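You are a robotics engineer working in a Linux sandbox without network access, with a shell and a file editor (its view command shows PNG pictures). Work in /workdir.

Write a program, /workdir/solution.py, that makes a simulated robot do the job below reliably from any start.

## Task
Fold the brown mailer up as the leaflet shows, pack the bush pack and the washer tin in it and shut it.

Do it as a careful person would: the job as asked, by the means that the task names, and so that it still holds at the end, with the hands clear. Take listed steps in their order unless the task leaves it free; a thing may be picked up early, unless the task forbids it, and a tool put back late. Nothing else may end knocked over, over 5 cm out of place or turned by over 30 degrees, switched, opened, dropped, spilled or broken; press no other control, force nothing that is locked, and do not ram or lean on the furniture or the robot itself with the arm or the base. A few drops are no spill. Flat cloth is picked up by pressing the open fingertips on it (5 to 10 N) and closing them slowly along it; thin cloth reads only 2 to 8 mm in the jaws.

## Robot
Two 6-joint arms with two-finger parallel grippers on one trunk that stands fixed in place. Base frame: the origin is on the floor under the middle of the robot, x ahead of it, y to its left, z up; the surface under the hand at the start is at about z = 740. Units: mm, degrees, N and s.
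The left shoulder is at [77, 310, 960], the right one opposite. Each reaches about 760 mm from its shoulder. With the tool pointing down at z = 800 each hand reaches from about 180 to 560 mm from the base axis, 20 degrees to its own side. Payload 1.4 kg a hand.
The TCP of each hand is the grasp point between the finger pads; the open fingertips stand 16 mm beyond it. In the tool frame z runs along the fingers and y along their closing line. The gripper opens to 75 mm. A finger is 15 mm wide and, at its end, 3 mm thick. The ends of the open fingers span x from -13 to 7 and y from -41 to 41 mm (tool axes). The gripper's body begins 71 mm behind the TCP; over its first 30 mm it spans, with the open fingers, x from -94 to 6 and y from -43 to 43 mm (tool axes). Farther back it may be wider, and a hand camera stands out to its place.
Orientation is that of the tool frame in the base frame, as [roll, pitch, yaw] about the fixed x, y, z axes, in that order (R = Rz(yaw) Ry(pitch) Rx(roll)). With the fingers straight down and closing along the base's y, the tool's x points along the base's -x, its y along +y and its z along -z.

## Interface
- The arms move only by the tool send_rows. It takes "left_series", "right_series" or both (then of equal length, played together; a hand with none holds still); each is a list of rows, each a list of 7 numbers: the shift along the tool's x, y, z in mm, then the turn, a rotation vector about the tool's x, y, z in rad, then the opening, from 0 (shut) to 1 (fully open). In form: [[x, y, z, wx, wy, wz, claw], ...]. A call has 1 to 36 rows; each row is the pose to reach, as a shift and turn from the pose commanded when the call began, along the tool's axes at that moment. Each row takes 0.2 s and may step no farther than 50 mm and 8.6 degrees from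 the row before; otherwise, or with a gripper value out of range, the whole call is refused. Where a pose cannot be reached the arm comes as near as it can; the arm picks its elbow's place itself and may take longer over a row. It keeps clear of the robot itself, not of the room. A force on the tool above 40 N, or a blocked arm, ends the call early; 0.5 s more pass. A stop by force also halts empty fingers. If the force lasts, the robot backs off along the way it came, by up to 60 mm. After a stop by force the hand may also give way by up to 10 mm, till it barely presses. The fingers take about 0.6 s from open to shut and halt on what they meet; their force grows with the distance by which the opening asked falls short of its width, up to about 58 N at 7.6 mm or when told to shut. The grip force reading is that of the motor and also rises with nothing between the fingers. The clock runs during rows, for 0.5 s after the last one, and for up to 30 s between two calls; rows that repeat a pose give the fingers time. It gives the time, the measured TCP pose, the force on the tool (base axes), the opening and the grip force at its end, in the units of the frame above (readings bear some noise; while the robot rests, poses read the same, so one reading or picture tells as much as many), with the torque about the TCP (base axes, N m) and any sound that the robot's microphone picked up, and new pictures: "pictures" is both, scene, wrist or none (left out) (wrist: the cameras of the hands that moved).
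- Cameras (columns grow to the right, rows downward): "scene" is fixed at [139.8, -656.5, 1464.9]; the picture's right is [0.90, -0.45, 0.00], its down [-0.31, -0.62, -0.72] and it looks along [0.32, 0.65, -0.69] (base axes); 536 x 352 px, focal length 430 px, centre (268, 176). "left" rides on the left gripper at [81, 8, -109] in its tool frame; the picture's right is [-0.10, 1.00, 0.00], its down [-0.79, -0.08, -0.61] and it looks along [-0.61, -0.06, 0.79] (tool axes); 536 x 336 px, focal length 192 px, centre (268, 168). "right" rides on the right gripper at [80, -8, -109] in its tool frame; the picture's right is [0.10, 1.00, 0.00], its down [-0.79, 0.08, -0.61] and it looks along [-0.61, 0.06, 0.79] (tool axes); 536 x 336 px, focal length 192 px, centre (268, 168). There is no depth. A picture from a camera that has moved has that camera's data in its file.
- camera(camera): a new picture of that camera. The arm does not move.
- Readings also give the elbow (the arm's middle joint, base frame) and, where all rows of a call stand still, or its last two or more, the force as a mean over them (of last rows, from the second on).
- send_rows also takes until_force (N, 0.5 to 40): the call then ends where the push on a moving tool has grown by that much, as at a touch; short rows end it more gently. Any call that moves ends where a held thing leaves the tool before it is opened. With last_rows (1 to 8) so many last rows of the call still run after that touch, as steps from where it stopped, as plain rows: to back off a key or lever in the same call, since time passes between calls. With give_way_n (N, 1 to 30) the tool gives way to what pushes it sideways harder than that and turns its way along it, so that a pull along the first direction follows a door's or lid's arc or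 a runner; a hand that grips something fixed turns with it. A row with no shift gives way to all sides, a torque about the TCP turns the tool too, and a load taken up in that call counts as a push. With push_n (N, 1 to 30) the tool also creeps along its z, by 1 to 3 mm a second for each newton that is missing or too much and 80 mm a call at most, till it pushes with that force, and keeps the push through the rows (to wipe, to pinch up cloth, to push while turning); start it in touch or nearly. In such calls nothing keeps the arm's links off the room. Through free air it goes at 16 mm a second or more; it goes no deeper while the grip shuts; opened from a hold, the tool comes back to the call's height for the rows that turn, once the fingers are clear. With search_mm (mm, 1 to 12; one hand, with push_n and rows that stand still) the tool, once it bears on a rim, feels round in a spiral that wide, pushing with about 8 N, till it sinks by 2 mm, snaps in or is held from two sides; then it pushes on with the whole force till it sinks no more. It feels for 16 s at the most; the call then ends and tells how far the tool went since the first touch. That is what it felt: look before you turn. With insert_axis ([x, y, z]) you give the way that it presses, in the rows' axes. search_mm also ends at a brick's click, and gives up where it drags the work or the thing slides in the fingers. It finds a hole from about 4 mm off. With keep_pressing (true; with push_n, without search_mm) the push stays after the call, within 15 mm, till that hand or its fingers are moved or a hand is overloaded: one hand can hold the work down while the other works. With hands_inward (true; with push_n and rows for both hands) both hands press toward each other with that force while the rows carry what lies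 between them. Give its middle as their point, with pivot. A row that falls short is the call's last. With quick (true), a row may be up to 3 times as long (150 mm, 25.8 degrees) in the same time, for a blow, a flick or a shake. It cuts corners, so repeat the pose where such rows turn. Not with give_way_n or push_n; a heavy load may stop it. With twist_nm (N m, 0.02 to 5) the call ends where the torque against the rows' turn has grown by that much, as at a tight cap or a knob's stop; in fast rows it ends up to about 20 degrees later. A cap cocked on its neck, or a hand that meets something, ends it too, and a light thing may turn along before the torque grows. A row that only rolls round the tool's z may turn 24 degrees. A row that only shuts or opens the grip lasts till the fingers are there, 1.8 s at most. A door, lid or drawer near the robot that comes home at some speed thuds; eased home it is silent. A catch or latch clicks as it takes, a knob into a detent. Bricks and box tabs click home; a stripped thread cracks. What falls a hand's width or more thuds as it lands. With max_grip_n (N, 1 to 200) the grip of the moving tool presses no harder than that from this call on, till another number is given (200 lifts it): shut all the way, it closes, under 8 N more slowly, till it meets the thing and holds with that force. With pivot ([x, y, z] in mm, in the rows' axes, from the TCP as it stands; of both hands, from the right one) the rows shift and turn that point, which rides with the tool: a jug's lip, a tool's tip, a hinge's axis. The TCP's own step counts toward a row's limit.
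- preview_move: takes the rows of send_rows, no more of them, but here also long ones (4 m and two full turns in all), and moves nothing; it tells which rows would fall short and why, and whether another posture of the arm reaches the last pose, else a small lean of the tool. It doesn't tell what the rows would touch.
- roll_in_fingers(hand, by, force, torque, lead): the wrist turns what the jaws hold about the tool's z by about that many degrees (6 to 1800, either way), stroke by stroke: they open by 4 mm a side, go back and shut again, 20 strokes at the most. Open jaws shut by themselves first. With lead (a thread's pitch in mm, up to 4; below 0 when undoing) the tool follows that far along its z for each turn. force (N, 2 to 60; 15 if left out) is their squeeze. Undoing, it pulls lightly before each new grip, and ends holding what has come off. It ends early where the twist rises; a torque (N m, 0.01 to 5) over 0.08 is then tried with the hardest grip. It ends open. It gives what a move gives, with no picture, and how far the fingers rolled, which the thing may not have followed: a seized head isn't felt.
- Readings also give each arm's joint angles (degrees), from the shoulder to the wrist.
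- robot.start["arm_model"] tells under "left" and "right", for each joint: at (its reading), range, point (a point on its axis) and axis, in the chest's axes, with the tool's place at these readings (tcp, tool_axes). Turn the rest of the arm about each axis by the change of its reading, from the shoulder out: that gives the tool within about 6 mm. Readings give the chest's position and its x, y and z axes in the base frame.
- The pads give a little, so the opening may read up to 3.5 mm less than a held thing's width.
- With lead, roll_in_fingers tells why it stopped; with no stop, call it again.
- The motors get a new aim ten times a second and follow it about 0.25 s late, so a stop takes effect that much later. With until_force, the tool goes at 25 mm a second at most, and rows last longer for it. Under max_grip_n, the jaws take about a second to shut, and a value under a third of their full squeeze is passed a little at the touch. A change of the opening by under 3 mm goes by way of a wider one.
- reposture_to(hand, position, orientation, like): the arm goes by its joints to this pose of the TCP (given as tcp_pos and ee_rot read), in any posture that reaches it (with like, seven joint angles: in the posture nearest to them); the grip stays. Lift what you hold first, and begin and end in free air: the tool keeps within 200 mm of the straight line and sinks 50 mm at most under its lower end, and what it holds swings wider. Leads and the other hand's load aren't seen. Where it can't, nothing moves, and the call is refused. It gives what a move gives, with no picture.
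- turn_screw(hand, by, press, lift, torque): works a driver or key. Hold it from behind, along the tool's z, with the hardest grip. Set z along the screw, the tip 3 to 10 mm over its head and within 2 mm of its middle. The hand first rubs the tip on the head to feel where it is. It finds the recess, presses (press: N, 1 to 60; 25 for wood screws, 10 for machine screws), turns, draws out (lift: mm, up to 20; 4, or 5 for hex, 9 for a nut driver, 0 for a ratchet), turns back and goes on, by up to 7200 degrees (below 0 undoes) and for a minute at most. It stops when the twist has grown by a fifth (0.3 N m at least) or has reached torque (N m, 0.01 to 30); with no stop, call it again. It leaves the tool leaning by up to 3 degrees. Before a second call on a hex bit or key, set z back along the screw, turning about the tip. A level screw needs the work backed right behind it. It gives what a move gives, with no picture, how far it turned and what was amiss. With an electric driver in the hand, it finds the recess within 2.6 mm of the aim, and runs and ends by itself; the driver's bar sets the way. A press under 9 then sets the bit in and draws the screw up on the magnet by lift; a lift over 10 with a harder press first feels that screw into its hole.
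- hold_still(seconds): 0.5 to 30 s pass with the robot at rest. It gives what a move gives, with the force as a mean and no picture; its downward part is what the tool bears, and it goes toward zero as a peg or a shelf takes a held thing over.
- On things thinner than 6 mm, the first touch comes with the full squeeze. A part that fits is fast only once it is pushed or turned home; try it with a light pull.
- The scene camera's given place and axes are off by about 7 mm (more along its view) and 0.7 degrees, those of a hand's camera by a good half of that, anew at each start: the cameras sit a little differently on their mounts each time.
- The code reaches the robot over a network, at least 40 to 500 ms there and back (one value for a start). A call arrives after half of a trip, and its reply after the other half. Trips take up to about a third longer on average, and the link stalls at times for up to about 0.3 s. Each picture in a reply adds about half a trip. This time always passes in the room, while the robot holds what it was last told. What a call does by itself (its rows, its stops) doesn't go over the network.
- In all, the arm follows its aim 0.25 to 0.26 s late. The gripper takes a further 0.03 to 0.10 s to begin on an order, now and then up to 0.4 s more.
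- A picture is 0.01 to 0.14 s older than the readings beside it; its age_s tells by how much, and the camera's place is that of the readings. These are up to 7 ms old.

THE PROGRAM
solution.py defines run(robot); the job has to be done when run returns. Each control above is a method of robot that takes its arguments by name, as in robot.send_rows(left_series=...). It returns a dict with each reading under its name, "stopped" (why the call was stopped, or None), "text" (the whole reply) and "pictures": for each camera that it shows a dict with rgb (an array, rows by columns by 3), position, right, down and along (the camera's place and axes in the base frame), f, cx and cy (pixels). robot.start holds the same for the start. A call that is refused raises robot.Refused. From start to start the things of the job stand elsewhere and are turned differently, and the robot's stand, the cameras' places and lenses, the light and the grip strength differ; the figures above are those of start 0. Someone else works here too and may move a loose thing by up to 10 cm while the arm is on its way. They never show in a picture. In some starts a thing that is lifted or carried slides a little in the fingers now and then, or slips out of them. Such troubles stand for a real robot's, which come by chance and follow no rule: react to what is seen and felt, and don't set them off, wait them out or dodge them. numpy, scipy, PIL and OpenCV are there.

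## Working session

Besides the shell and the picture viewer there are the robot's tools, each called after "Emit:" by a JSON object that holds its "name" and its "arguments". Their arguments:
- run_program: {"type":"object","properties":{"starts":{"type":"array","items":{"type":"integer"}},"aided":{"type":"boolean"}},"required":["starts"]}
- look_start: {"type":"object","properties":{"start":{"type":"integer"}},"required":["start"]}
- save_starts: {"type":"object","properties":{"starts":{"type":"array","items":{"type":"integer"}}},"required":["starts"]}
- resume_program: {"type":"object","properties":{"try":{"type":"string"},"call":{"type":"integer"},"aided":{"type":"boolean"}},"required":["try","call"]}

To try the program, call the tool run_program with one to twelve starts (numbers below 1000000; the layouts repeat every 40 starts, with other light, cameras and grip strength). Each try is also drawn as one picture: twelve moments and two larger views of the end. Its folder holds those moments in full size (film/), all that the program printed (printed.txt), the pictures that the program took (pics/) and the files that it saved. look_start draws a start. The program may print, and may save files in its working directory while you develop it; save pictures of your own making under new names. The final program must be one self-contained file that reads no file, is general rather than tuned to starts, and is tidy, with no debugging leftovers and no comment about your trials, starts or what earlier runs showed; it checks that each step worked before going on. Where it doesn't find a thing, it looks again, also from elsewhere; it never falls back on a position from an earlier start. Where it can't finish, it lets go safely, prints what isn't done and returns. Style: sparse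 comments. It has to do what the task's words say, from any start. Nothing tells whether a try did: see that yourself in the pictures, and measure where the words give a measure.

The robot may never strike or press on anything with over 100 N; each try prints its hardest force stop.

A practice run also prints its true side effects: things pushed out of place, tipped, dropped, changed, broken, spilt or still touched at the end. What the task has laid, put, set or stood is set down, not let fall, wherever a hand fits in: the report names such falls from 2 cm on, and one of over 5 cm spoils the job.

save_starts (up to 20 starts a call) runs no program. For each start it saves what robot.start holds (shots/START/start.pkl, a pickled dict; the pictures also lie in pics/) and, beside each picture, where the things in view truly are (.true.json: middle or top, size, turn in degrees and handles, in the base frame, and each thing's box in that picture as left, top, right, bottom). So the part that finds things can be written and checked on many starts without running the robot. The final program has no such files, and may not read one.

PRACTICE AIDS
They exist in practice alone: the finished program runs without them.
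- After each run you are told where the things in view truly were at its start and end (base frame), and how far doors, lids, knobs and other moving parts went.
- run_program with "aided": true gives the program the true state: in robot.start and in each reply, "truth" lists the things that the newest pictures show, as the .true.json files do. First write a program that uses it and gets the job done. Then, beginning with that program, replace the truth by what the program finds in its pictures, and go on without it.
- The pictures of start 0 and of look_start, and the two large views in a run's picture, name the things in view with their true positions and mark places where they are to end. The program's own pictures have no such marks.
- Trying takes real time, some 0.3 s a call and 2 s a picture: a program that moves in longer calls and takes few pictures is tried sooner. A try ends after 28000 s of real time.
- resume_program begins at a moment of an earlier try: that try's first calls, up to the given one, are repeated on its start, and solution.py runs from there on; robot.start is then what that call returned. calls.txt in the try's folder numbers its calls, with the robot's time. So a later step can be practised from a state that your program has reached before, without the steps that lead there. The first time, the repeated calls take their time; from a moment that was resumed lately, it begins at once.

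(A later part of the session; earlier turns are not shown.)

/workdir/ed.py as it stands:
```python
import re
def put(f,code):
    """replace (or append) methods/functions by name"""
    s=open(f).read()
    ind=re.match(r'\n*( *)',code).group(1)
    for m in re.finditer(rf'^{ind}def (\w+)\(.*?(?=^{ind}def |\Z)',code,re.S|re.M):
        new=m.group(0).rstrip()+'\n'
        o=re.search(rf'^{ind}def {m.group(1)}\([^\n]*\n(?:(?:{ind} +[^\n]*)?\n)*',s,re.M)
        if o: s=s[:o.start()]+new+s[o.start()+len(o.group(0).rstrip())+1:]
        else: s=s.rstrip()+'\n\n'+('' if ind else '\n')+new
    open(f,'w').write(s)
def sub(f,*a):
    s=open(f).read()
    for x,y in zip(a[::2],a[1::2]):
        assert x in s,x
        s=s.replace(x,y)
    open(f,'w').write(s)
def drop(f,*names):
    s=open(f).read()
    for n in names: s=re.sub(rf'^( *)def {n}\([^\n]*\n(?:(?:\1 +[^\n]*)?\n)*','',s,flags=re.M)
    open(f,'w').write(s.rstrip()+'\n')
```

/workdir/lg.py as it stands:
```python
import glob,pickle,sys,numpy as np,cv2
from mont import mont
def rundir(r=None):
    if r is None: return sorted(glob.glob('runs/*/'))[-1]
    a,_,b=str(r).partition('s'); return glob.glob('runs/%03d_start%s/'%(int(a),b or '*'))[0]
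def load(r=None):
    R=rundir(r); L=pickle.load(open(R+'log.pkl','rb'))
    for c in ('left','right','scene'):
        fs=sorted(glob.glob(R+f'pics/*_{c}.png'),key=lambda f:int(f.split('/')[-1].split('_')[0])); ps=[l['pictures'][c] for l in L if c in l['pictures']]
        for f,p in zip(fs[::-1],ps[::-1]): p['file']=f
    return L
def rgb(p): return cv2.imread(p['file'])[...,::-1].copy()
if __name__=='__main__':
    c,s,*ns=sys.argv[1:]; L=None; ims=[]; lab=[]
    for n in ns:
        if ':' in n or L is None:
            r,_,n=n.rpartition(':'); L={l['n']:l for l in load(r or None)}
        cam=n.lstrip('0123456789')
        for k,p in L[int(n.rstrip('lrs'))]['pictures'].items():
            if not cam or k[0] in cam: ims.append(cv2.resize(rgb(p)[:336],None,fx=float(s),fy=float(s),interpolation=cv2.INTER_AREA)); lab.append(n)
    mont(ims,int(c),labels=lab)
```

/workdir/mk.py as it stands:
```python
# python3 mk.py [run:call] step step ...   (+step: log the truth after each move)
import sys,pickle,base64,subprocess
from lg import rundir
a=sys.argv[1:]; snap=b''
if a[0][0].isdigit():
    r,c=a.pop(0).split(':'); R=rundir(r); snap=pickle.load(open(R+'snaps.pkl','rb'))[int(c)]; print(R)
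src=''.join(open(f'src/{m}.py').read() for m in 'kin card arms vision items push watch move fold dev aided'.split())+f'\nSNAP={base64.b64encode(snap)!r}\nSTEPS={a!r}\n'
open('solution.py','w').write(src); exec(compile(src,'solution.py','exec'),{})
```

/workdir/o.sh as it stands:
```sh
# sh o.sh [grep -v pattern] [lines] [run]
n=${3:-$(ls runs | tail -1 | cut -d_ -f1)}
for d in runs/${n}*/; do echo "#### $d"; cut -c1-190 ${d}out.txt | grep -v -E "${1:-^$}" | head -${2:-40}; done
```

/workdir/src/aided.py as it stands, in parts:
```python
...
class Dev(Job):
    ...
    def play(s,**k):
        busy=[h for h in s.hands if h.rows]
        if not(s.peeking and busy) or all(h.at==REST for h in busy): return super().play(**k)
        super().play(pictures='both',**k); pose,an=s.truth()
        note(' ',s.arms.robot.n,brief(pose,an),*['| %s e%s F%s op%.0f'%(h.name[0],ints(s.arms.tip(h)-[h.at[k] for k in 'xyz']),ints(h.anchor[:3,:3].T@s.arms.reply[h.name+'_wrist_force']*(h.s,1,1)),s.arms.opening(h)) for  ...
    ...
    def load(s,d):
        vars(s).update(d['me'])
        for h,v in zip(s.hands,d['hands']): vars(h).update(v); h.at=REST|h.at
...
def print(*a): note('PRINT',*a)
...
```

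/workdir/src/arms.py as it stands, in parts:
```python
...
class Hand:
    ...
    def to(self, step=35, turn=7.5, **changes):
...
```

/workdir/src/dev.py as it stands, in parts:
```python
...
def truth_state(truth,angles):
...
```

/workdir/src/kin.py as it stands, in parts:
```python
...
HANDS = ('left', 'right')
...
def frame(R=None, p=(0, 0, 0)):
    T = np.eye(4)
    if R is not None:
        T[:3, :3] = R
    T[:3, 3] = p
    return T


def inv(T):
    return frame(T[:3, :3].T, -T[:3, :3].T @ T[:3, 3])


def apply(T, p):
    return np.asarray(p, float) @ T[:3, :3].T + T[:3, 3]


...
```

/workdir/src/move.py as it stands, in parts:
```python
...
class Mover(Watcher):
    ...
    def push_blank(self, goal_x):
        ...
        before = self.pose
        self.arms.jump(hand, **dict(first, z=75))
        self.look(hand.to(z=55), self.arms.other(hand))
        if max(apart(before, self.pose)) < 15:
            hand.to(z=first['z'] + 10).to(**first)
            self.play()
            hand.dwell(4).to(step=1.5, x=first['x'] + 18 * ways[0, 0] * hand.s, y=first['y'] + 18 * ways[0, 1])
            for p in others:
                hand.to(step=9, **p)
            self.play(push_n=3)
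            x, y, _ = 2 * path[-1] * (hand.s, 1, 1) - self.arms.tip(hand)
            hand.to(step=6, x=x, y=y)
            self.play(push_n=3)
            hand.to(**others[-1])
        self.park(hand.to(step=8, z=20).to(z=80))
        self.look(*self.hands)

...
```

```bash
cd /workdir && sh o.sh 'pack|op5|op6' 50
```

```text
#### runs/051_start28/
== +lay_out() @ 34 t 37
52 look 0.95 (506.0 -272.1 -0.2 y146.3 t0)  | err [4,4,0]
  53 (506.1 -272.1 -0.2 y146.3 t0)  | r e[0,0,2] F[0,2,1] op0
  55 (445.4 -161.0 0.2 y174.9 t0)  | r e[15,15,-2] F[2,6,6] op0
  56 (431.0 -148.3 0.2 y177.5 t0)  | r e[12,19,-2] F[2,6,7] op0
  57 (427.3 -148.0 0.1 y177.3 t0)  | r e[2,1,-15] F[1,-3,0] op0
61 look 0.98 (427.1 -148.0 0.0 y177.3 t0)  | err [6,0,0]
66 look 0.95 (427.3 -148.0 0.1 y177.3 t0)  | err [6,1,0]
  67 (427.3 -148.0 0.1 y177.3 t0)  | r e[0,-1,2] F[1,1,2] op0
  69 (380.2 -79.0 0.2 y-144.6 t0)  | r e[13,20,-3] F[0,8,8] op0
  70 (374.8 -76.2 0.0 y-142.0 t0)  | r e[14,31,-3] F[3,10,7] op0
  71 (372.4 -75.7 0.1 y-141.0 t0)  | r e[0,6,-15] F[-4,7,-1] op0
75 look 0.99 (372.3 -75.7 0.1 y-141.1 t0)  | err [4,-4,0]
80 look 0.89 (372.2 -75.6 0.1 y-141.0 t0)  | err [4,-5,0]
  81 (372.2 -75.6 0.1 y-141.0 t0)  | r e[0,0,1] F[0,-1,3] op0
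  83 (391.9 -48.8 0.3 y-123.8 t0)  | r e[3,3,0] F[3,-9,2] op0
  84 (391.7 -48.1 0.3 y-123.7 t0)  | r e[5,5,0] F[0,7,6] op0
  85 (391.7 -48.0 0.2 y-123.7 t0)  | r e[1,3,-3] F[2,-9,0] op0
89 look 0.97 (392.0 -48.5 0.1 y-123.7 t0)  | err [3,-7,0]
94 look 0.92 (391.6 -48.2 0.3 y-123.6 t0)  | err [3,-6,0]
  95 (391.6 -48.2 0.3 y-123.6 t0)  | r e[-1,0,1] F[-1,-1,3] op0
  96 (394.8 -19.7 0.3 y-110.8 t0)  | r e[3,3,0] F[4,-6,3] op0
  97 (394.8 -19.4 0.2 y-110.9 t0)  | r e[5,6,0] F[0,5,5] op0
  98 (394.8 -19.4 0.3 y-110.9 t0)  | r e[1,1,-5] F[1,-1,-2] op0
102 look 0.97 (394.8 -19.4 0.1 y-110.9 t0)  | err [2,-7,0]
107 look 0.90 (394.8 -19.5 0.2 y-110.8 t0)  | err [1,-6,0]
  108 (394.8 -19.5 0.2 y-110.8 t0)  | r e[0,-1,2] F[0,0,2] op0
  109 (400.7 -9.1 0.3 y-108.2 t0)  | r e[19,-18,-2] F[5,-8,6] op0
  110 (409.8 6.7 0.2 y-104.0 t0)  | r e[18,-15,-2] F[6,-6,6] op0
  111 (409.8 6.7 0.2 y-104.0 t0)  | r e[4,1,-13] F[0,0,-1] op0
115 look 0.97 (409.9 6.6 0.1 y-104.0 t0)  | err [0,-8,0]
120 look 0.94 (409.8 6.9 0.2 y-104.0 t0)  | err [0,-8,0]
  121 (409.7 6.9 0.2 y-104.0 t0)  | l e[0,0,1] F[-1,3,0] op0
  122 (401.8 4.8 -0.0 y-100.2 t0)  | l e[-12,48,-6] F[-2,8,7] op0
  123 (385.2 0.8 0.1 y-91.8 t0)  | l e[-13,49,-6] F[-2,9,7] op0
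  124 (383.4 0.1 0.1 y-90.9 t0)  | l e[3,1,-11] F[0,0,-3] op0
128 look 0.99 (383.4 0.0 0.3 y-90.9 t0)  | err [0,-7,0]
== end @ 129 t 186
```

```bash
cd /workdir && cat > t2.py <<'E'
from vis import *
np.set_printoptions(precision=1)
for r in sys.argv[1:]:
  L=load(r)
  def T(l,h): return frame(Rotation.from_euler('xyz',l[h+'_ee_rot'],degrees=True).as_matrix(),l[h+'_tcp_pos'])
  for a,b in zip(L,L[1:]):
    if b['args'].get('push_n'):
        h=[h for h in HANDS if h+'_series' in b['args']][0]
        rows=np.array(b['args'][h+'_series'])
        A,B=T(a,h),T(b,h); p,q=apply(A,(0,0,16)),apply(B,(0,0,16))
        Pa,Pb=truth_state(a['truth'],{})[0],truth_state(b['truth'],{})[0]
        print(b['n'],h[0],len(rows),'cmd',rows[-1,:3].round(),'moved',q-p,'z',round(q[2]-740,1),'blank',apply(inv(Pa),p)[:2].round(),apply(inv(Pb),q)[:2].round(),'tz',A[:3,2],b[h+'_wrist_force'],b['text'].split('\n')[-1][:80] if 'push' in b['text'] else '')
E
python3 t2.py 51s28
```

```text
54 r 36 cmd [-152.  -13.    0.] moved [ -2.5 131.6  -6. ] z 0.7 blank [-158.   76.] [-136.   59.] tz [ 0.1  0.  -1. ] [6.5, -3.9, 7.3] 
55 r 7 cmd [-58.  12.  -1.] moved [-17.3  60.7  -0.5] z 0.2 blank [-136.   59.] [-136.   58.] tz [ 0.2 -0.1 -1. ] [6.0, -1.6, 6.1] 
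56 r 4 cmd [-18.  13.  -1.] moved [-12.2  18.8  -0.3] z -0.1 blank [-136.   58.] [-135.   58.] tz [ 0.2 -0.1 -1. ] [6.3, -1.5, 7.4] 
68 r 36 cmd [ 13. 157.  -3.] moved [ -0.9 145.5  -4.1] z 4.0 blank [-162.   77.] [-174.   47.] tz [ 0.4  0.  -0.9] [-5.7, -6.9, 2.9] 
69 r 10 cmd [ 41.  75. -14.] moved [-31.6  73.8   0.4] z 4.4 blank [-174.   47.] [-179.   47.] tz [ 0.4 -0.  -0.9] [8.1, -0.4, 8.0] 
70 r 4 cmd [19. 13. -7.] moved [-9.5 11.7  0.3] z 4.8 blank [-179.   47.] [-179.   45.] tz [ 0.4 -0.  -0.9] [10.0, -2.5, 6.9] 
82 r 36 cmd [-103.  102.   42.] moved [112.2  98.7  -0.3] z 6.5 blank [ 97. 253.] [  0. 251.] tz [ 0.4  0.  -0.9] [-6.0, -3.1, 3.6] 
83 r 11 cmd [-40.  83.  16.] moved [46.  82.6  1. ] z 7.4 blank [  0. 251.] [-38. 242.] tz [ 0.4  0.  -0.9] [-8.9, -2.7, 1.5] 
84 r 1 cmd [ 3.  3. -1.] moved [-0.2  1.8  0. ] z 7.5 blank [-38. 242.] [-39. 242.] tz [ 0.4  0.  -0.9] [6.7, 0.4, 5.9] 
96 r 35 cmd [-50. 133.  21.] moved [ 59.2 128.5   0.6] z 7.2 blank [ 99. 230.] [ 34. 219.] tz [ 0.4  0.  -0.9] [-6.5, -3.6, 2.7] 
97 r 1 cmd [ 3.  3. -1.] moved [-0.6  1.  -0.1] z 7.2 blank [ 34. 219.] [ 33. 218.] tz [ 0.4  0.  -0.9] [4.7, 0.4, 4.6] 
109 r 25 cmd [-44.  49.  -7.] moved [25.7 30.7 -4.5] z -2.2 blank [157.  70.] [134.  76.] tz [ 0.1 -0.2 -1. ] [-8.3, -5.4, 5.5] 
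110 r 5 cmd [-18.  18.  -3.] moved [21.  19.3  0.1] z -2.1 blank [134.  76.] [133.  76.] tz [ 0.  -0.3 -1. ] [-6.5, -5.7, 6.0] 
122 l 27 cmd [92. 27. -5.] moved [-44.9   9.   -7. ] z 0.7 blank [-191.   79.] [-190.   53.] tz [ 0.1  0.2 -1. ] [8.0, -1.8, 6.9] 
123 l 9 cmd [47. 14. -3.] moved [-46.8  10.1  -1.2] z -0.5 blank [-190.   53.] [-193.   50.] tz [ 0.3  0.2 -0.9] [9.2, -1.7, 6.6] 
```

```bash
cd /workdir && python3 - <<'E'
from ed import *
sub('src/move.py','''                hand.to(step=9, **p)
            self.play(push_n=3)''','''                hand.to(step=9, **p)
            down = (-hand.sent[2, :3]).tolist()
            self.play(push_n=3, insert_axis=down)''','''y=y)
            self.play(push_n=3)''','''y=y)
            self.play(push_n=3, insert_axis=down)''')
E
python3 mk.py 49s28:34 '+lay_out()' 'study()'
```

```text
runs/049_start28/
```

Emit:
{"name": "resume_program", "arguments": {"try": "049_start28", "call": 34, "aided": true}}

```text
start 28: the program ran to its end; ended at 283 s after 187 calls; force stops 0; side effects: none; picture: runs/052_start28/film.png
truly, at the start (base frame, mm): brown mailer middle [506.0, -272.0, 741.0], turned 146.0 degrees; bush pack middle [582.0, 97.0, 750.0], turned 75.0 degrees; brown mailer inside top [504.0, -275.0, 743.0], turned 146.0 degrees; washer tin middle [596.0, -527.0, 749.0], turned 149.0 degrees; sealing sleeve middle [423.0, 360.0, 749.0], turned -90.0 degrees; sealing sleeve middle [419.0, 420.0, 749.0], turned -90.0 degrees; blanking slide middle [491.0, 465.0, 799.0], turned -90.0 degrees; sealing sleeve middle [423.0, 480.0, 749.0], turned -90.0 degrees; test nipple middle [492.0, 380.0, 766.0], turned -90.0 degrees; blanking slide middle [539.0, 465.0, 799.0], turned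 -90.0 degrees; test nipple middle [540.0, 380.0, 766.0], turned -90.0 degrees; nipple holder middle [540.0, 380.0, 750.0], turned -90.0 degrees; brown mailer tuck flap middle [366.0, -482.0, 741.0], turned to -0.0 degrees (shut 90.0, open 0.0); slide holder middle [540.0, 465.0, 755.0], turned -90.0 degrees; brown mailer right lid wing middle [327.0, -359.0, 741.0], turned to 0.0 degrees (shut 90.0, open 0.0); blanking slide middle [587.0, 465.0, 799.0], turned -90.0 degrees
truly, at the end (base frame, mm): brown mailer middle [391.0, -3.0, 742.0], turned -90.0 degrees; bush pack middle [521.0, 289.0, 750.0], turned 169.0 degrees; brown mailer inside top [395.0, -3.0, 743.0], turned -90.0 degrees; washer tin middle [596.0, -527.0, 749.0], turned 149.0 degrees; sealing sleeve middle [423.0, 360.0, 749.0], turned -90.0 degrees; brown mailer right inner wall middle [391.0, -196.0, 742.0], turned to 0.0 degrees (shut 90.0, open 0.0); sealing sleeve middle [419.0, 420.0, 749.0], turned -90.0 degrees; brown mailer left inner wall middle [391.0, 189.0, 742.0], turned to 0.0 degrees (shut 90.0, open 0.0); test nipple middle [492.0, 380.0, 766.0], turned -90.0 degrees; brown mailer right wall top middle [391.0, -160.0, 742.0], turned to 0.0 degrees (shut 90.0, open 0.0); blanking slide middle [491.0, 465.0, 799.0], turned -90.0 degrees; brown mailer left wall top middle [391.0, 153.0, 742.0], turned to -0.0 degrees (shut 90.0, open 0.0); test nipple middle [540.0, 380.0, 766.0], turned -90.0 degrees; sealing sleeve middle [423.0, 480.0, 749.0], turned -90.0 degrees; brown mailer right outer wall middle [391.0, -124.0, 742.0], turned to -0.0 degrees (shut 90.0, open 0.0); brown mailer left outer wall middle [391.0, 118.0, 742.0], turned to 0.0 degrees (shut 90.0, open 0.0)
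truly, parts that move: brown mailer tuck flap turns from 90 (shut) to 0 (open) degrees: -0 at the start, -0 to 0.1 on the way, 0.1 at the end; brown mailer right lid wing turns from 90 (shut) to 0 (open) degrees: 0 at the start, 0 to 0 on the way, -0 at the end; brown mailer right back ear turns from 90 (shut) to 0 (open) degrees: 0 at the start, 0 to 0 on the way, 0 at the end; brown mailer right outer wall turns from 90 (shut) to 0 (open) degrees: -0 at the start, -0 to -0 on the way, -0 at the end; brown mailer right wall top turns from 90 (shut) to 0 (open) degrees: 0 at the start, 0 to 0 on the way, 0 at the end; brown mailer back wall turns from 90 (shut) to 0 (open) degrees: -0 at the start, -0 to -0 on the way, 0 at the end; brown mailer lid turns from 90 (shut) to 0 (open) degrees: -0 at the start, -0 to -0 on the way, -0 at the end; brown mailer right inner wall turns from 90 (shut) to 0 (open) degrees: 0 at the start, 0 to 0 on the way, 0 at the end
```

```bash
cd /workdir && sh o.sh 'pack|op[0-9]' 50; python3 t2.py 52s28
```

```text
#### runs/052_start28/
== +lay_out() @ 34 t 37
52 look 0.95 (506.0 -272.1 -0.2 y146.3 t0)  | err [4,4,0]
61 look 0.99 (425.1 -148.7 0.1 y177.6 t0)  | err [7,0,0]
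66 look 0.96 (425.3 -148.7 0.2 y177.6 t0)  | err [6,1,0]
75 look 0.99 (380.5 -84.6 0.0 y-147.2 t0)  | err [5,-5,0]
80 look 0.92 (380.5 -84.6 0.1 y-147.2 t0)  | err [5,-5,0]
89 look 0.98 (405.3 -10.7 0.1 y-120.6 t0)  | err [2,-6,0]
94 look 0.94 (405.6 -10.7 0.2 y-120.6 t0)  | err [3,-7,0]
102 look 0.86 (371.0 -14.4 -0.0 y-103.7 t0)  | err [1,-6,0]
107 look 0.92 (371.0 -14.3 -0.0 y-103.7 t0)  | err [2,-7,0]
115 look 0.99 (384.9 -7.3 0.1 y-94.4 t0)  | err [0,-7,0]
120 look 0.95 (384.6 -7.2 0.2 y-94.3 t0)  | err [1,-7,0]
128 look 0.99 (391.0 -3.4 0.4 y-90.0 t0)  | err [-1,-7,0]
== study() @ 129 t 183
220 calib 0.96  | err [384,0,-90]
== end @ 221 t 283
54 r 36 cmd [-152.  -13.    0.] moved [ -2.4 129.1  -5.2] z 1.0 blank [-157.   76.] [-136.   58.] tz [ 0.1  0.  -1. ] [5.5, -4.7, 6.0] 
55 r 7 cmd [-58.  12.  -1.] moved [-18.7  62.8  -0.9] z 0.1 blank [-136.   58.] [-135.   58.] tz [ 0.2 -0.1 -1. ] [5.5, -2.6, 6.9] 
56 r 4 cmd [-18.  11.  -1.] moved [-11.6  19.    0.2] z 0.3 blank [-135.   58.] [-135.   58.] tz [ 0.2 -0.1 -1. ] [6.7, -1.5, 5.6] 
68 r 36 cmd [ 16. 164.  -4.] moved [ -8.9 157.1  -3.1] z 4.4 blank [-161.   77.] [-171.   49.] tz [ 0.4  0.  -0.9] [-6.2, -5.5, 3.3] 
69 r 5 cmd [19. 38. -6.] moved [-16.   37.6  -0. ] z 4.4 blank [-171.   49.] [-174.   48.] tz [ 0.4  0.  -0.9] [-5.1, -5.7, 6.8] 
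70 r 2 cmd [ 9.  8. -3.] moved [-1.9  3.3  0.4] z 4.8 blank [-174.   48.] [-174.   46.] tz [ 0.4 -0.  -0.9] [6.7, -1.6, 6.3] 
82 r 36 cmd [-100.  106.   41.] moved [109.  100.9   0.4] z 6.7 blank [100. 229.] [ 45. 219.] tz [ 0.4  0.  -0.9] [-5.9, -2.1, 2.7] 
83 r 11 cmd [-39.  84.  17.] moved [44.6 83.3  0.1] z 6.8 blank [ 45. 219.] [ 28. 213.] tz [ 0.4  0.  -0.9] [-6.6, -2.5, 3.6] 
84 r 1 cmd [ 1.  5. -0.] moved [ 0.6  4.3 -0.4] z 6.4 blank [ 28. 213.] [ 28. 213.] tz [ 0.4  0.  -0.9] [-8.4, -3.7, 5.7] 
96 l 30 cmd [ 92.  58. -39.] moved [-69.3  39.5  -7.8] z 7.0 blank [-193.   82.] [-197.   56.] tz [ 0.4 -0.  -0.9] [7.4, -3.1, 4.7] 
97 l 6 cmd [ 30.  15. -13.] moved [-29.5  12.    0. ] z 7.0 blank [-197.   56.] [-199.   55.] tz [ 0.5 -0.1 -0.9] [5.0, -4.0, 5.4] 
109 r 24 cmd [-46.  45.  -7.] moved [35.1 35.4 -4.9] z -1.6 blank [140. 135.] [119. 142.] tz [ 0.1 -0.2 -1. ] [-9.8, -5.6, 3.4] 
110 r 3 cmd [-10.  10.  -2.] moved [17.9 10.2 10.9] z 9.3 blank [119. 142.] [110. 156.] tz [ 0.1 -0.3 -1. ] [-0.2, -1.4, 17.4] 
122 r 20 cmd [-24.  37.   3.] moved [13.6 25.7 -3.4] z -0.1 blank [139. 136.] [118. 143.] tz [ 0.1  0.  -1. ] [-8.9, -4.5, 7.8] 
123 r 3 cmd [-11.  11.   1.] moved [21.8 11.5 13.5] z 13.4 blank [118. 143.] [110. 160.] tz [ 0.1 -0.  -1. ] [-0.8, -4.6, 19.9] 
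```

```bash
cd /workdir && cat des.py | head -40; cat dry.py | head -30; cat lay.py
```

```text
# design aid: clearances of a hand pose against the card, the table, the trunk and the other hand
from geo import *
from scipy.spatial import cKDTree, ConvexHull
import itertools
exec(open('src/card.py').read()); exec(open('src/arms.py').read())

np.set_printoptions(precision=1,suppress=True,linewidth=200)
NAMES='tip+ fin+ rack+ tip- fin- rack- plate motor stalk cam upper elbow fore j4 j5 bracket hub'.split()
def surf(P,d):
    H=ConvexHull(P,qhull_options='QJ'); o=[]
    for a,b,c in P[H.simplices]:
        n=1+int(max(np.linalg.norm(a-b),np.linalg.norm(a-c),np.linalg.norm(b-c))/d*1.5)
        o+=[a+(b-a)*i/n+(c-a)*j/n for i in range(n+1) for j in range(n+1-i)]
    o=np.array(o); return np.vstack([P,o[np.unique((o/d).round(),axis=0,return_index=True)[1]]])
SF=[surf(f,d) for f,d in zip(FINGER,(3,6,10))]; SH=[surf(p,12) for p in HAND]; SA=[(k,surf(p,16)) for k,p in ARM]
def cloud(h,q,op):
    L=links(h,q); T=L[5]@frame(DOWN,TCP_AT)
    return [apply(T,(f+[0,op/2,0])*[1,s,1]) for s in (1,-1) for f in SF]+[apply(T,p) for p in SH]+[apply(L[k],p) for k,p in SA]
LAB=np.concatenate([[i]*len(c) for i,c in enumerate(cloud('left',JOINT_ZERO,0))])
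def fill(o,d=3):
    o=np.array(o,'f4'); P=[a+(b-a)*t for a,b in zip(o,np.roll(o,-1,0)) for t in np.linspace(0,1,2+int(np.linalg.norm(b-a)/2))]
    P+=[(x,y) for x in np.arange(o[:,0].min(),o[:,0].max(),d) for y in np.arange(o[:,1].min(),o[:,1].max(),d) if cv2.pointPolygonTest(o,(float(x),float(y)),False)>0]
    return np.c_[P,np.full(len(P),1.4)]
PP={n:fill(v[3]) for n,v in PANELS.items()}
def short(n): return {'base':'base','front wall':'F','back wall':'B','lid':'Lid','tuck flap':'Tk'}.get(n) or n[0]+{'outer wall':'O','wall top':'T','inner wall':'I','front ear':'fe','back ear':'be','lid wing':'W'}[n.split(' ',1)[1]]
POSE=frame(rot(Z,-90),(375,-10,740))
def A(**k): return {n:k.get(short(n),k.get(short(n)[1:],0) if n[:4] in('left','righ') else 0) for n in PANELS}
def card(an,skip=(),pose=None):
    F=panel_frames(POSE if pose is None else pose,an); ns=[n for n in PANELS if short(n) not in skip]
    return cKDTree(np.vstack([apply(F[n],PP[n]) for n in ns])),np.concatenate([[short(n)]*len(PP[n]) for n in ns])
def arm(h,**p):
    H=Hand(h,POSE); p=dict(REST,out=0)|p; q,m=joints_for(h,H.tool(p)); return np.vstack(cloud(h,q,p['gap'])),q,m
def other(h,**p): return cKDTree(arm(h,**p)[0]),np.array([h[0].upper()+NAMES[i] for i in LAB])
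TIP=np.isin(LAB,(0,3)); FIN=np.isin(LAB,(1,4)); BODY=~TIP&~FIN
def check(h,p,obs):
    P,q,m=arm(h,**p); d=P[:,2]-740; w=np.full(len(P),'table',object)
    t=np.linalg.norm(np.maximum(0,np.maximum(PLATE.min(0)-P,P-PLATE.max(0))),axis=1)+100*(LAB==10); w[t<d]='trunk'; d=np.minimum(d,t)
    for T,l in obs:
        e,i=T.query(P,distance_upper_bound=60); k=e<d; w[k]=l[i[k]]; d=np.minimum(d,e)
    o=[]
# kinematic dry run of solution.py: joint margins and clearances
from geo import *
import pickle, json, runpy
def rpy(a): return Rotation.from_euler('xyz', a, degrees=True).as_matrix()
NAMES='tip+ fin+ rack+ tip- fin- rack- plate motor stalk cam upper elbow fore j4 j5 bracket hub'.split()
def gjk(A,B):
    from scipy.optimize import nnls
    v=A.mean(0)-B.mean(0); S=[]
    for _ in range(30):
        w=A[(A@v).argmin()]-B[(B@v).argmax()]
        if S and v@v-v@w<1e-3*(v@v)+1e-6: break
        S.append(w); P=np.array(S); l=nnls(np.vstack([P.T,np.full(len(S),1e4)]),[0,0,0,1e4])[0]; l/=l.sum(); v=l@P; S=[s for s,k in zip(S,l) if k>1e-9]
        if v@v<1e-2: return 0.
    return np.linalg.norm(v)
def clear(HA,HB,na=NAMES,nb=NAMES,lim=60):
    best=(lim,'','')
    ca=[(a.mean(0),np.linalg.norm(a-a.mean(0),axis=1).max()) for a in HA]; cb=[(a.mean(0),np.linalg.norm(a-a.mean(0),axis=1).max()) for a in HB]
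    for d,i,j in sorted((np.linalg.norm(a[0]-b[0])-a[1]-b[1],i,j) for i,a in enumerate(ca) for j,b in enumerate(cb)):
        if d>best[0]: break
        best=min(best,(round(gjk(HA[i],HB[j])),na[i],nb[j]))
    return best
class Dry:
    Refused=ValueError
    def __init__(s,n):
        s.start=pickle.load(open(f'shots/{n}/start.pkl','rb')); s.start['truth']=[dict(name='brown mailer front wall',now=20,centre=0,yaw=0,tilt=0)]
        s.T={h:frame(rpy(s.start[h+'_ee_rot']),s.start[h+'_tcp_pos']) for h in HANDS}; s.g={h:1 for h in HANDS}; s.n=0; s.bad=False
    def rep(s):
        r=dict(s.start,text='',pictures={}); s.n+=1
        for h in HANDS: r[h+'_tcp_pos']=s.T[h][:3,3]; r[h+'_ee_rot']=Rotation.from_matrix(s.T[h][:3,:3]).as_euler('xyz',degrees=True)
        return r
import json,glob,numpy as np
def layout(s):
    T={}
    for f in glob.glob(f'shots/{s}/pics/*.true.json'):
        for t in json.load(open(f))['things']: T.setdefault(t['name'],[]).append(t)
    return T
if __name__=='__main__':
  for s in range(40):
    T=layout(s); o=[]
    for n,y in (('brown mailer',0),('bush pack',300),('washer tin',-300)):
        if n in T:
            t=T[n][0]; d=np.array(t['centre'][:2])-(60,y); o.append('%4d %4d %4d'%(*t['centre'][:2],t['yaw'])+(' r%d'%np.hypot(*d) if y else '')+(' a%3d'%((t['yaw']-np.degrees(np.arctan2(d[1],d[0]))+90)%180-90) if y>0 else ''))
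        else: o.append('-')
    print(s,*o,T.get('nipple holder',[{}])[0].get('centre',''),sep=' | ')
```

```bash
cd /workdir && for r in 036 037; do cut -c1-170 runs/${r}_start19/out.txt | head -90; done
```

```text
== stage(R,"washer tin")
   washer tin [488.0, -148.0, 749.0] -103.0 0
7  (364.0 46.9 -0.3 y-93.2 t0)  | r e[0,-1,-1] F[-1,-1,2] op0
   snap 14 t 20.8
== stage(L,"bush pack")
   bush pack [583.0, 243.0, 750.0] -69.0 0
19  (364.1 46.9 -0.1 y-93.2 t0)  | l e[0,0,-1] F[0,0,0] op50
   snap 26 t 37.9
== slide(R)
27  (364.0 46.9 -0.2 y-93.1 t0)  | r e[0,0,-1] F[0,1,0] op74
30  (370.1 13.1 0.4 y-91.6 t0)  | r e[-1,-2,-1] F[-4,5,-1] op74
33  (371.1 6.9 0.4 y-91.4 t0)  | r e[-2,-1,-3] F[0,2,-3] op74
   snap 34 t 53.0
== lift_front(R)
36  (371.1 6.9 0.4 y-91.4 t0)  | r e[0,-1,-1] F[-3,1,-1] op74
40 top (371.4 7.0 0.3 y-91.3 t0) F14 | r e[2,-2,-6] F[0,2,23] op57
43  (372.2 10.5 0.3 y-91.1 t0) F14 | r e[1,-2,-1] F[-4,5,-2] op75
   snap 45 t 78.8
== lift_back(R)
47  (372.3 10.4 0.2 y-91.1 t0) F14 | r e[0,0,1] F[4,-6,1] op75
51 top (371.2 10.9 0.3 y-91.0 t0) F14 B11 | r e[4,-9,-11] F[-2,1,22] op52
54  (372.1 10.6 0.2 y-90.9 t0) F14 B12 | r e[0,1,-1] F[0,0,-2] op75
   snap 56 t 102.7
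== raise_back(R,L)
57  (372.2 10.6 0.2 y-90.9 t0) F14 B12
59  (372.2 10.7 0.2 y-90.9 t0) F14 B12 | r e[-1,2,1] F[2,-2,1] op75
63 top (374.2 11.8 -0.0 y-89.4 t0) F14 B101 Lid8 | r e[-2,-1,5] F[0,1,2] op0
   snap 68 t 129.9
== crease_back(R,L)
69  (374.3 11.8 -0.0 y-89.4 t0) F14 B50 | l e[1,1,-1] F[0,0,-2] op15
71  (374.2 11.8 0.2 y-89.5 t0) F14 B50 | r e[-1,1,0] F[0,-2,0] op75
74 top (374.3 11.7 0.1 y-89.4 t0) B141 Lid2 rbe-7 lbe-7 | r e[0,-3,4] F[4,6,13] op0
78  (373.7 11.7 0.2 y-89.5 t0) F14 B84 lbe-4 | r e[-1,1,0] F[0,3,1] op75
   snap 79 t 157.0
== crease_front(R,L)
81 top (381.2 12.1 0.0 y-87.6 t0) F137 B84 rfe-2 rbe-4 lfe-2 lbe-4 | r e[1,0,0] F[3,-7,7] op0
87  (380.9 12.1 0.1 y-87.7 t0) B83 lbe-4 | r e[0,1,0] F[1,1,0] op74 | l e[0,1,0] F[1,4,0] op75
   snap 88 t 183.2
== pinch_front(L)
89  (380.9 12.1 0.1 y-87.7 t0) B83 lbe-4 | l e[0,1,0] F[-1,3,-1] op75
91  (382.1 13.2 0.3 y-87.7 t0) F89 B80 rbe-4 lbe-4 | l e[-1,0,2] F[1,-2,1] op2
   snap 92 t 188.8
== fold_ear(R,1)
94  (381.5 15.7 0.2 y-86.5 t0) F90 B80 rbe-10 lbe-4 | r e[7,7,3] F[3,-1,2] op0
96 top (383.8 17.2 0.2 y-85.7 t0) F90 B71 rbe140 | r e[2,-2,-1] F[3,-3,3] op0
99  (383.8 16.3 0.2 y-86.2 t0) F89 B71 rbe83 lbe-4 | r e[0,3,0] F[-2,3,-2] op0
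   snap 100 t 209.5
== fold_ear(R,-1)
102  (383.6 16.0 0.2 y-86.4 t0) F90 B71 rbe83 lbe-4 | r e[-2,-1,1] F[1,0,2] op0
104 top (383.6 15.2 0.2 y-87.4 t0) F89 B72 rfe162 rbe83 lbe-4 | r e[4,7,-1] F[4,4,0] op0
107  (383.0 15.0 0.3 y-87.5 t0) F89 B72 rfe96 rbe83 lbe-4 | r e[1,1,-3] F[0,0,-3] op0
   snap 108 t 228.1
== rest(R)
   snap 111 t 233.2
== let_go(L)
   snap 114 t 239.9
== pinch_front(R)
115  (383.1 15.0 0.2 y-87.4 t0) rfe96 lbe-4 | r e[0,1,0] F[0,1,-1] op75
117  (383.7 15.2 0.3 y-87.2 t0) F89 B71 rfe96 rbe83 lbe-4 | r e[-1,0,1] F[1,-1,0] op2
   snap 118 t 246.9
== fold_ear(L,1)
120  (382.9 11.8 0.3 y-88.6 t0) F90 B72 rfe96 rbe83 lbe-11 | l e[7,8,2] F[4,-1,5] op0
122 top (387.3 10.2 0.3 y-88.9 t0) F89 B74 rfe96 rbe83 lbe141 | l e[1,-3,-2] F[2,-1,2] op0
125  (387.3 11.3 0.2 y-88.4 t0) F89 B73 rfe96 rbe83 lbe84 | l e[0,2,0] F[-1,2,-2] op0
   snap 126 t 267.3
== fold_ear(L,-1)
128  (386.8 11.9 0.2 y-88.1 t0) F89 B73 rfe96 rbe83 lbe84 | l e[0,-1,0] F[1,1,1] op0
130 top (386.0 12.4 0.1 y-87.4 t0) F89 B73 rfe96 rbe83 lfe161 lbe84 | l e[3,7,0] F[3,6,-1] op0
133  (385.6 12.8 0.2 y-87.2 t0) F89 B73 rfe96 rbe83 lfe96 lbe84 | l e[3,0,-3] F[-1,-1,-2] op0
   snap 134 t 285.7
== swing_lid(L,100,.5)
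135  (385.6 12.9 0.1 y-87.2 t0) F89 B73 rfe96 rbe83 lfe96 lbe84 | l e[3,0,-3] F[0,1,-2] op0
138 top (384.5 13.4 0.3 y-86.5 t0) F90 B93 Lid8 rfe96 rbe83 lfe96 lbe84 | l e[2,5,-1] F[3,4,1] op0
   snap 142 t 299.2
== roll_side(L,R)
144  (386.2 12.1 14.3 y-87.6 t9) F89 B84 rfe96 rbe83 rO9 lfe96 lbe84 | l e[0,-1,0] F[0,0,2] op0
146  (386.4 12.1 14.3 y-87.7 t9) F89 B84 rfe96 rbe83 rO9 lfe96 lbe84 lO2 | l e[-1,-2,1] F[0,1,2] op0
149  (389.1 12.8 0.4 y-87.9 t0) F89 B83 rfe96 rbe83 lfe90 lbe90 lO90 lT83 lI70 | l e[-1,3,2] F[0,1,1] op29
151  (388.3 12.5 0.2 y-87.7 t0) F89 B83 rfe96 rbe83 lfe90 lbe90 lO90 lT69 lI111 | l e[0,2,1] F[-1,3,2] op9
153  (388.2 12.1 0.2 y-87.8 t0) F89 B83 rfe96 rbe83 lfe90 lbe90 lO90 lT79 lI101 | l e[1,2,2] F[3,1,2] op13
  ! 155 heard: click, click
156  (387.8 12.7 0.1 y-87.6 t0) F89 B83 rfe96 rbe83 lfe90 lbe90 lO90 lT80 lI99 | l e[6,-5,-7] F[1,-1,24] op0
158  (387.8 12.9 0.1 y-87.6 t0) F89 B83 rfe96 rbe83 lfe90 lbe89 lO90 lT80 lI99 | l e[2,2,0] F[-1,2,-1] op0
   snap 159 t 323.3
== rest(L)
   snap 162 t 327.2
== let_go(R)
   snap 165 t 334.1
== pinch_front(L)
166  (387.8 13.0 0.0 y-87.5 t0) rfe96 rbe83 lfe90 lO90 lT80 lI99 | l e[1,1,-1] F[-1,-2,-1] op74
== pinch_lid(R)
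247  (386.6 13.6 -0.1 y-87.6 t0) rfe90 rO90 rT79 rI100 rW93 lfe90 lbe89 lO90 lT80 lI99 | r e[0,0,0] F[0,0,1] op74
249  (385.7 13.4 0.1 y-87.6 t0) F88 B84 Lid4 rfe90 rbe89 rO90 rT79 rI100 rW93 lT80 | r e[1,1,1] F[0,3,3] op2
   snap 250 t 463.0
== fold_wing(L)
252 46 (383.3 12.9 -0.0 y-86.4 t0) Lid4 rbe89 rT79 rI100 rW93 lfe90 lbe89 lO90 lT80 lI99 lW38 | l e[2,4,-1] F[2,5,-4] op0
254 91 (383.3 12.6 0.1 y-86.4 t0) B84 Lid4 rbe89 rT79 rW93 lfe90 lbe89 lO90 lT80 lI99 lW86 | l e[2,2,-1] F[2,2,2] op0
256 137 (383.4 12.7 0.1 y-86.5 t0) B84 Lid4 rbe89 rT79 rW93 lfe90 lbe89 lO90 lT80 lI99 lW129 | l e[2,0,-1] F[4,-2,2] op0
258 top (383.8 12.6 0.0 y-86.8 t0) B84 Lid4 rbe89 rT79 rW93 lfe90 lbe89 lO90 lT80 lI99 lW152 | l e[2,-2,-1] F[2,-4,3] op0
261  (384.0 12.5 -0.0 y-86.9 t0) B84 Lid4 rfe90 rbe89 rO90 rT79 rI100 rW93 lO90 lT80 lW90 | l e[1,-2,-1] F[-1,-1,-2] op0
   snap 262 t 483.0
== rest(L)
   snap 265 t 487.5
== pinch_front(L)
266  (384.1 12.6 0.0 y-87.0 t0) F88 B84 Lid4 rfe90 rbe89 rO90 rT79 rI100 rW93 lT80 lW90 | l e[-1,0,1] F[0,-3,0] op75
268  (384.3 12.6 0.1 y-87.0 t0) F89 B84 Lid4 rT79 rW93 lfe90 lbe89 lO90 lT80 lI99 lW90 | l e[0,-1,0] F[1,-4,1] op2
   snap 269 t 494.6
== fold_tuck(R)
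271 4 (384.6 12.3 0.2 y-87.3 t0) F89 B84 Lid5 Tk4 rfe90 rW93 lfe90 lbe89 lO90 lT80 lI99 lW90 | r e[1,-2,-2] F[1,0,0] op2
273 30 (384.8 12.3 0.2 y-87.3 t0) F89 B84 Lid3 Tk31 rfe90 rW93 lfe90 lbe89 lO90 lT80 lI99 lW90 | r e[0,-3,-2] F[0,4,1] op2
275 56 (386.1 13.5 0.2 y-86.8 t0) F89 B84 Tk61 rfe90 rW93 lfe90 lbe89 lO90 lT80 lI99 lW90 | r e[-1,-3,-2] F[0,-1,3] op2
278  (387.1 14.1 0.1 y-86.5 t0) F89 B83 Tk83 rT79 rI100 rW93 lfe90 lbe89 lO90 lT80 lI99 lW90 | r e[-1,-2,-1] F[1,-1,3] op2
   snap 282 t 519.3
== let_go(L)
   snap 285 t 526.0
== shut(R,L)
287  (387.0 14.0 -0.1 y-86.7 t0) Tk48 rbe89 rO90 rT79 rI100 rW93 lbe89 lO90 lT80 lI99 lW90 | r e[0,0,0] F[0,-3,-1] op75 | l e[-1,0,0] F[0,-1,-1] op75
291 (3, 70) (382.2 13.1 0.0 y-84.3 t0) F89 B84 Lid9 Tk68 rbe89 rT79 rI100 rW92 lO90 lT80 lI99 lW90 | r e[-1,3,2] F[-3,6,4] op50
294 (10, 90) (382.3 13.0 -0.0 y-84.2 t0) F89 B85 Lid14 Tk90 rbe90 rT79 rI100 rW92 lO90 lT80 lI99 lW90 | r e[0,3,3] F[-3,4,5] op50
297 (20, 102) (382.3 13.1 0.0 y-84.1 t0) F89 B86 Lid25 Tk103 rbe90 rT79 rI100 rW92 lO90 lT80 lI99 lW90 | r e[1,-1,2] F[-2,2,6] op50
300 (32, 110) (382.4 13.1 -0.0 y-84.3 t0) F89 B86 Lid38 Tk106 rbe90 rT79 rI100 rW92 lO90 lT80 lI99 lW90 | r e[3,-6,0] F[-1,1,4] op50
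303 (44, 114) (385.0 13.7 0.0 y-85.0 t0) F89 B86 Lid38 Tk113 rbe90 rT79 rW92 lfe90 lO90 lT80 lI99 lW90 | r e[1,-1,0] F[-2,2,4] op50
306 (54, 116) (385.0 13.6 0.1 y-85.0 t0) F89 B87 Lid46 Tk118 rbe90 rT79 rW92 lfe90 lO90 lT80 lI99 lW90 | r e[-1,2,3] F[-1,2,4] op50
309 (62, 116) (385.0 13.7 0.0 y-85.0 t0) F89 B87 Lid53 Tk122 rbe90 rT79 rW92 lfe90 lO90 lT80 lI99 lW90 | r e[-2,5,6] F[1,-1,6] op50
312 (68, 114) (385.0 13.7 -0.0 y-84.9 t0) F89 B87 Lid61 Tk126 rT79 rI100 rW92 lfe90 lO90 lT80 lI99 lW90 | r e[-2,7,6] F[1,0,8] op50
   snap 313 t 546.3
```

```bash
cd /workdir && cut -c1-200 runs/041_start19/out.txt | sed -E 's/ [rl](fe|be|O|T|I)[0-9]+//g' | head -30
```

```text
== shut(R,L)
287  (387.0 14.0 -0.1 y-86.7 t0) Tk48 rW93 lW90 | r e[0,0,-1] F[-1,-2,0] op75 | l e[-1,0,0] F[1,-1,0] op75
289  (387.1 14.0 -0.0 y-86.7 t0) F89 B83 Lid2 lW90 | l e[1,0,-2] F[-1,7,-3] op0
291  (387.3 14.0 0.0 y-86.6 t0) F89 B84 Lid28 Tk114 rW93 lW90 | r e[5,0,-1] F[-1,1,8] op62
293 18 (387.3 14.0 -0.0 y-86.6 t0) B84 Lid24 Tk117 rW92 lW90 | r e[4,-1,-4] F[0,3,5] op42
295 30 (387.2 14.0 0.1 y-86.6 t0) B85 Lid31 Tk121 rW92 lW90 | r e[3,6,-2] F[-1,3,3] op42
297 42 (387.2 14.1 -0.0 y-86.6 t0) F89 B86 Lid40 Tk122 rW92 lW90 | r e[2,8,1] F[-2,3,5] op42
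299 54 (387.2 14.0 0.0 y-86.6 t0) F89 B86 Lid52 Tk121 rW92 lW90 | r e[2,8,3] F[0,3,2] op42
301 62 (387.2 14.0 0.1 y-86.6 t0) F89 B86 Lid59 Tk120 rW92 lW90 | r e[2,8,5] F[-1,-1,5] op42
303 68 (387.2 14.2 -0.0 y-86.6 t0) F89 B86 Lid66 Tk120 rW92 lW90 | r e[1,7,5] F[1,-2,5] op42
305  (385.7 13.9 0.0 y-87.3 t0) F89 B87 Lid73 Tk100 rW92 lW90 | r e[1,6,0] F[2,-2,2] op75
307  (380.0 10.9 0.1 y-89.0 t0) F89 B89 Lid93 Tk86 rW92 lW90 | r e[7,-3,-3] F[3,-3,20] op74
310  (380.1 11.0 0.0 y-88.9 t0) F89 B89 Lid93 Tk86 lW90 | r e[1,1,-2] F[0,0,-2] op74
314  (380.0 10.9 -0.0 y-88.9 t0) rW92 lW90
316  (380.0 10.9 -0.0 y-88.9 t0) rW92 lW90
   snap 317 t 599.2
```

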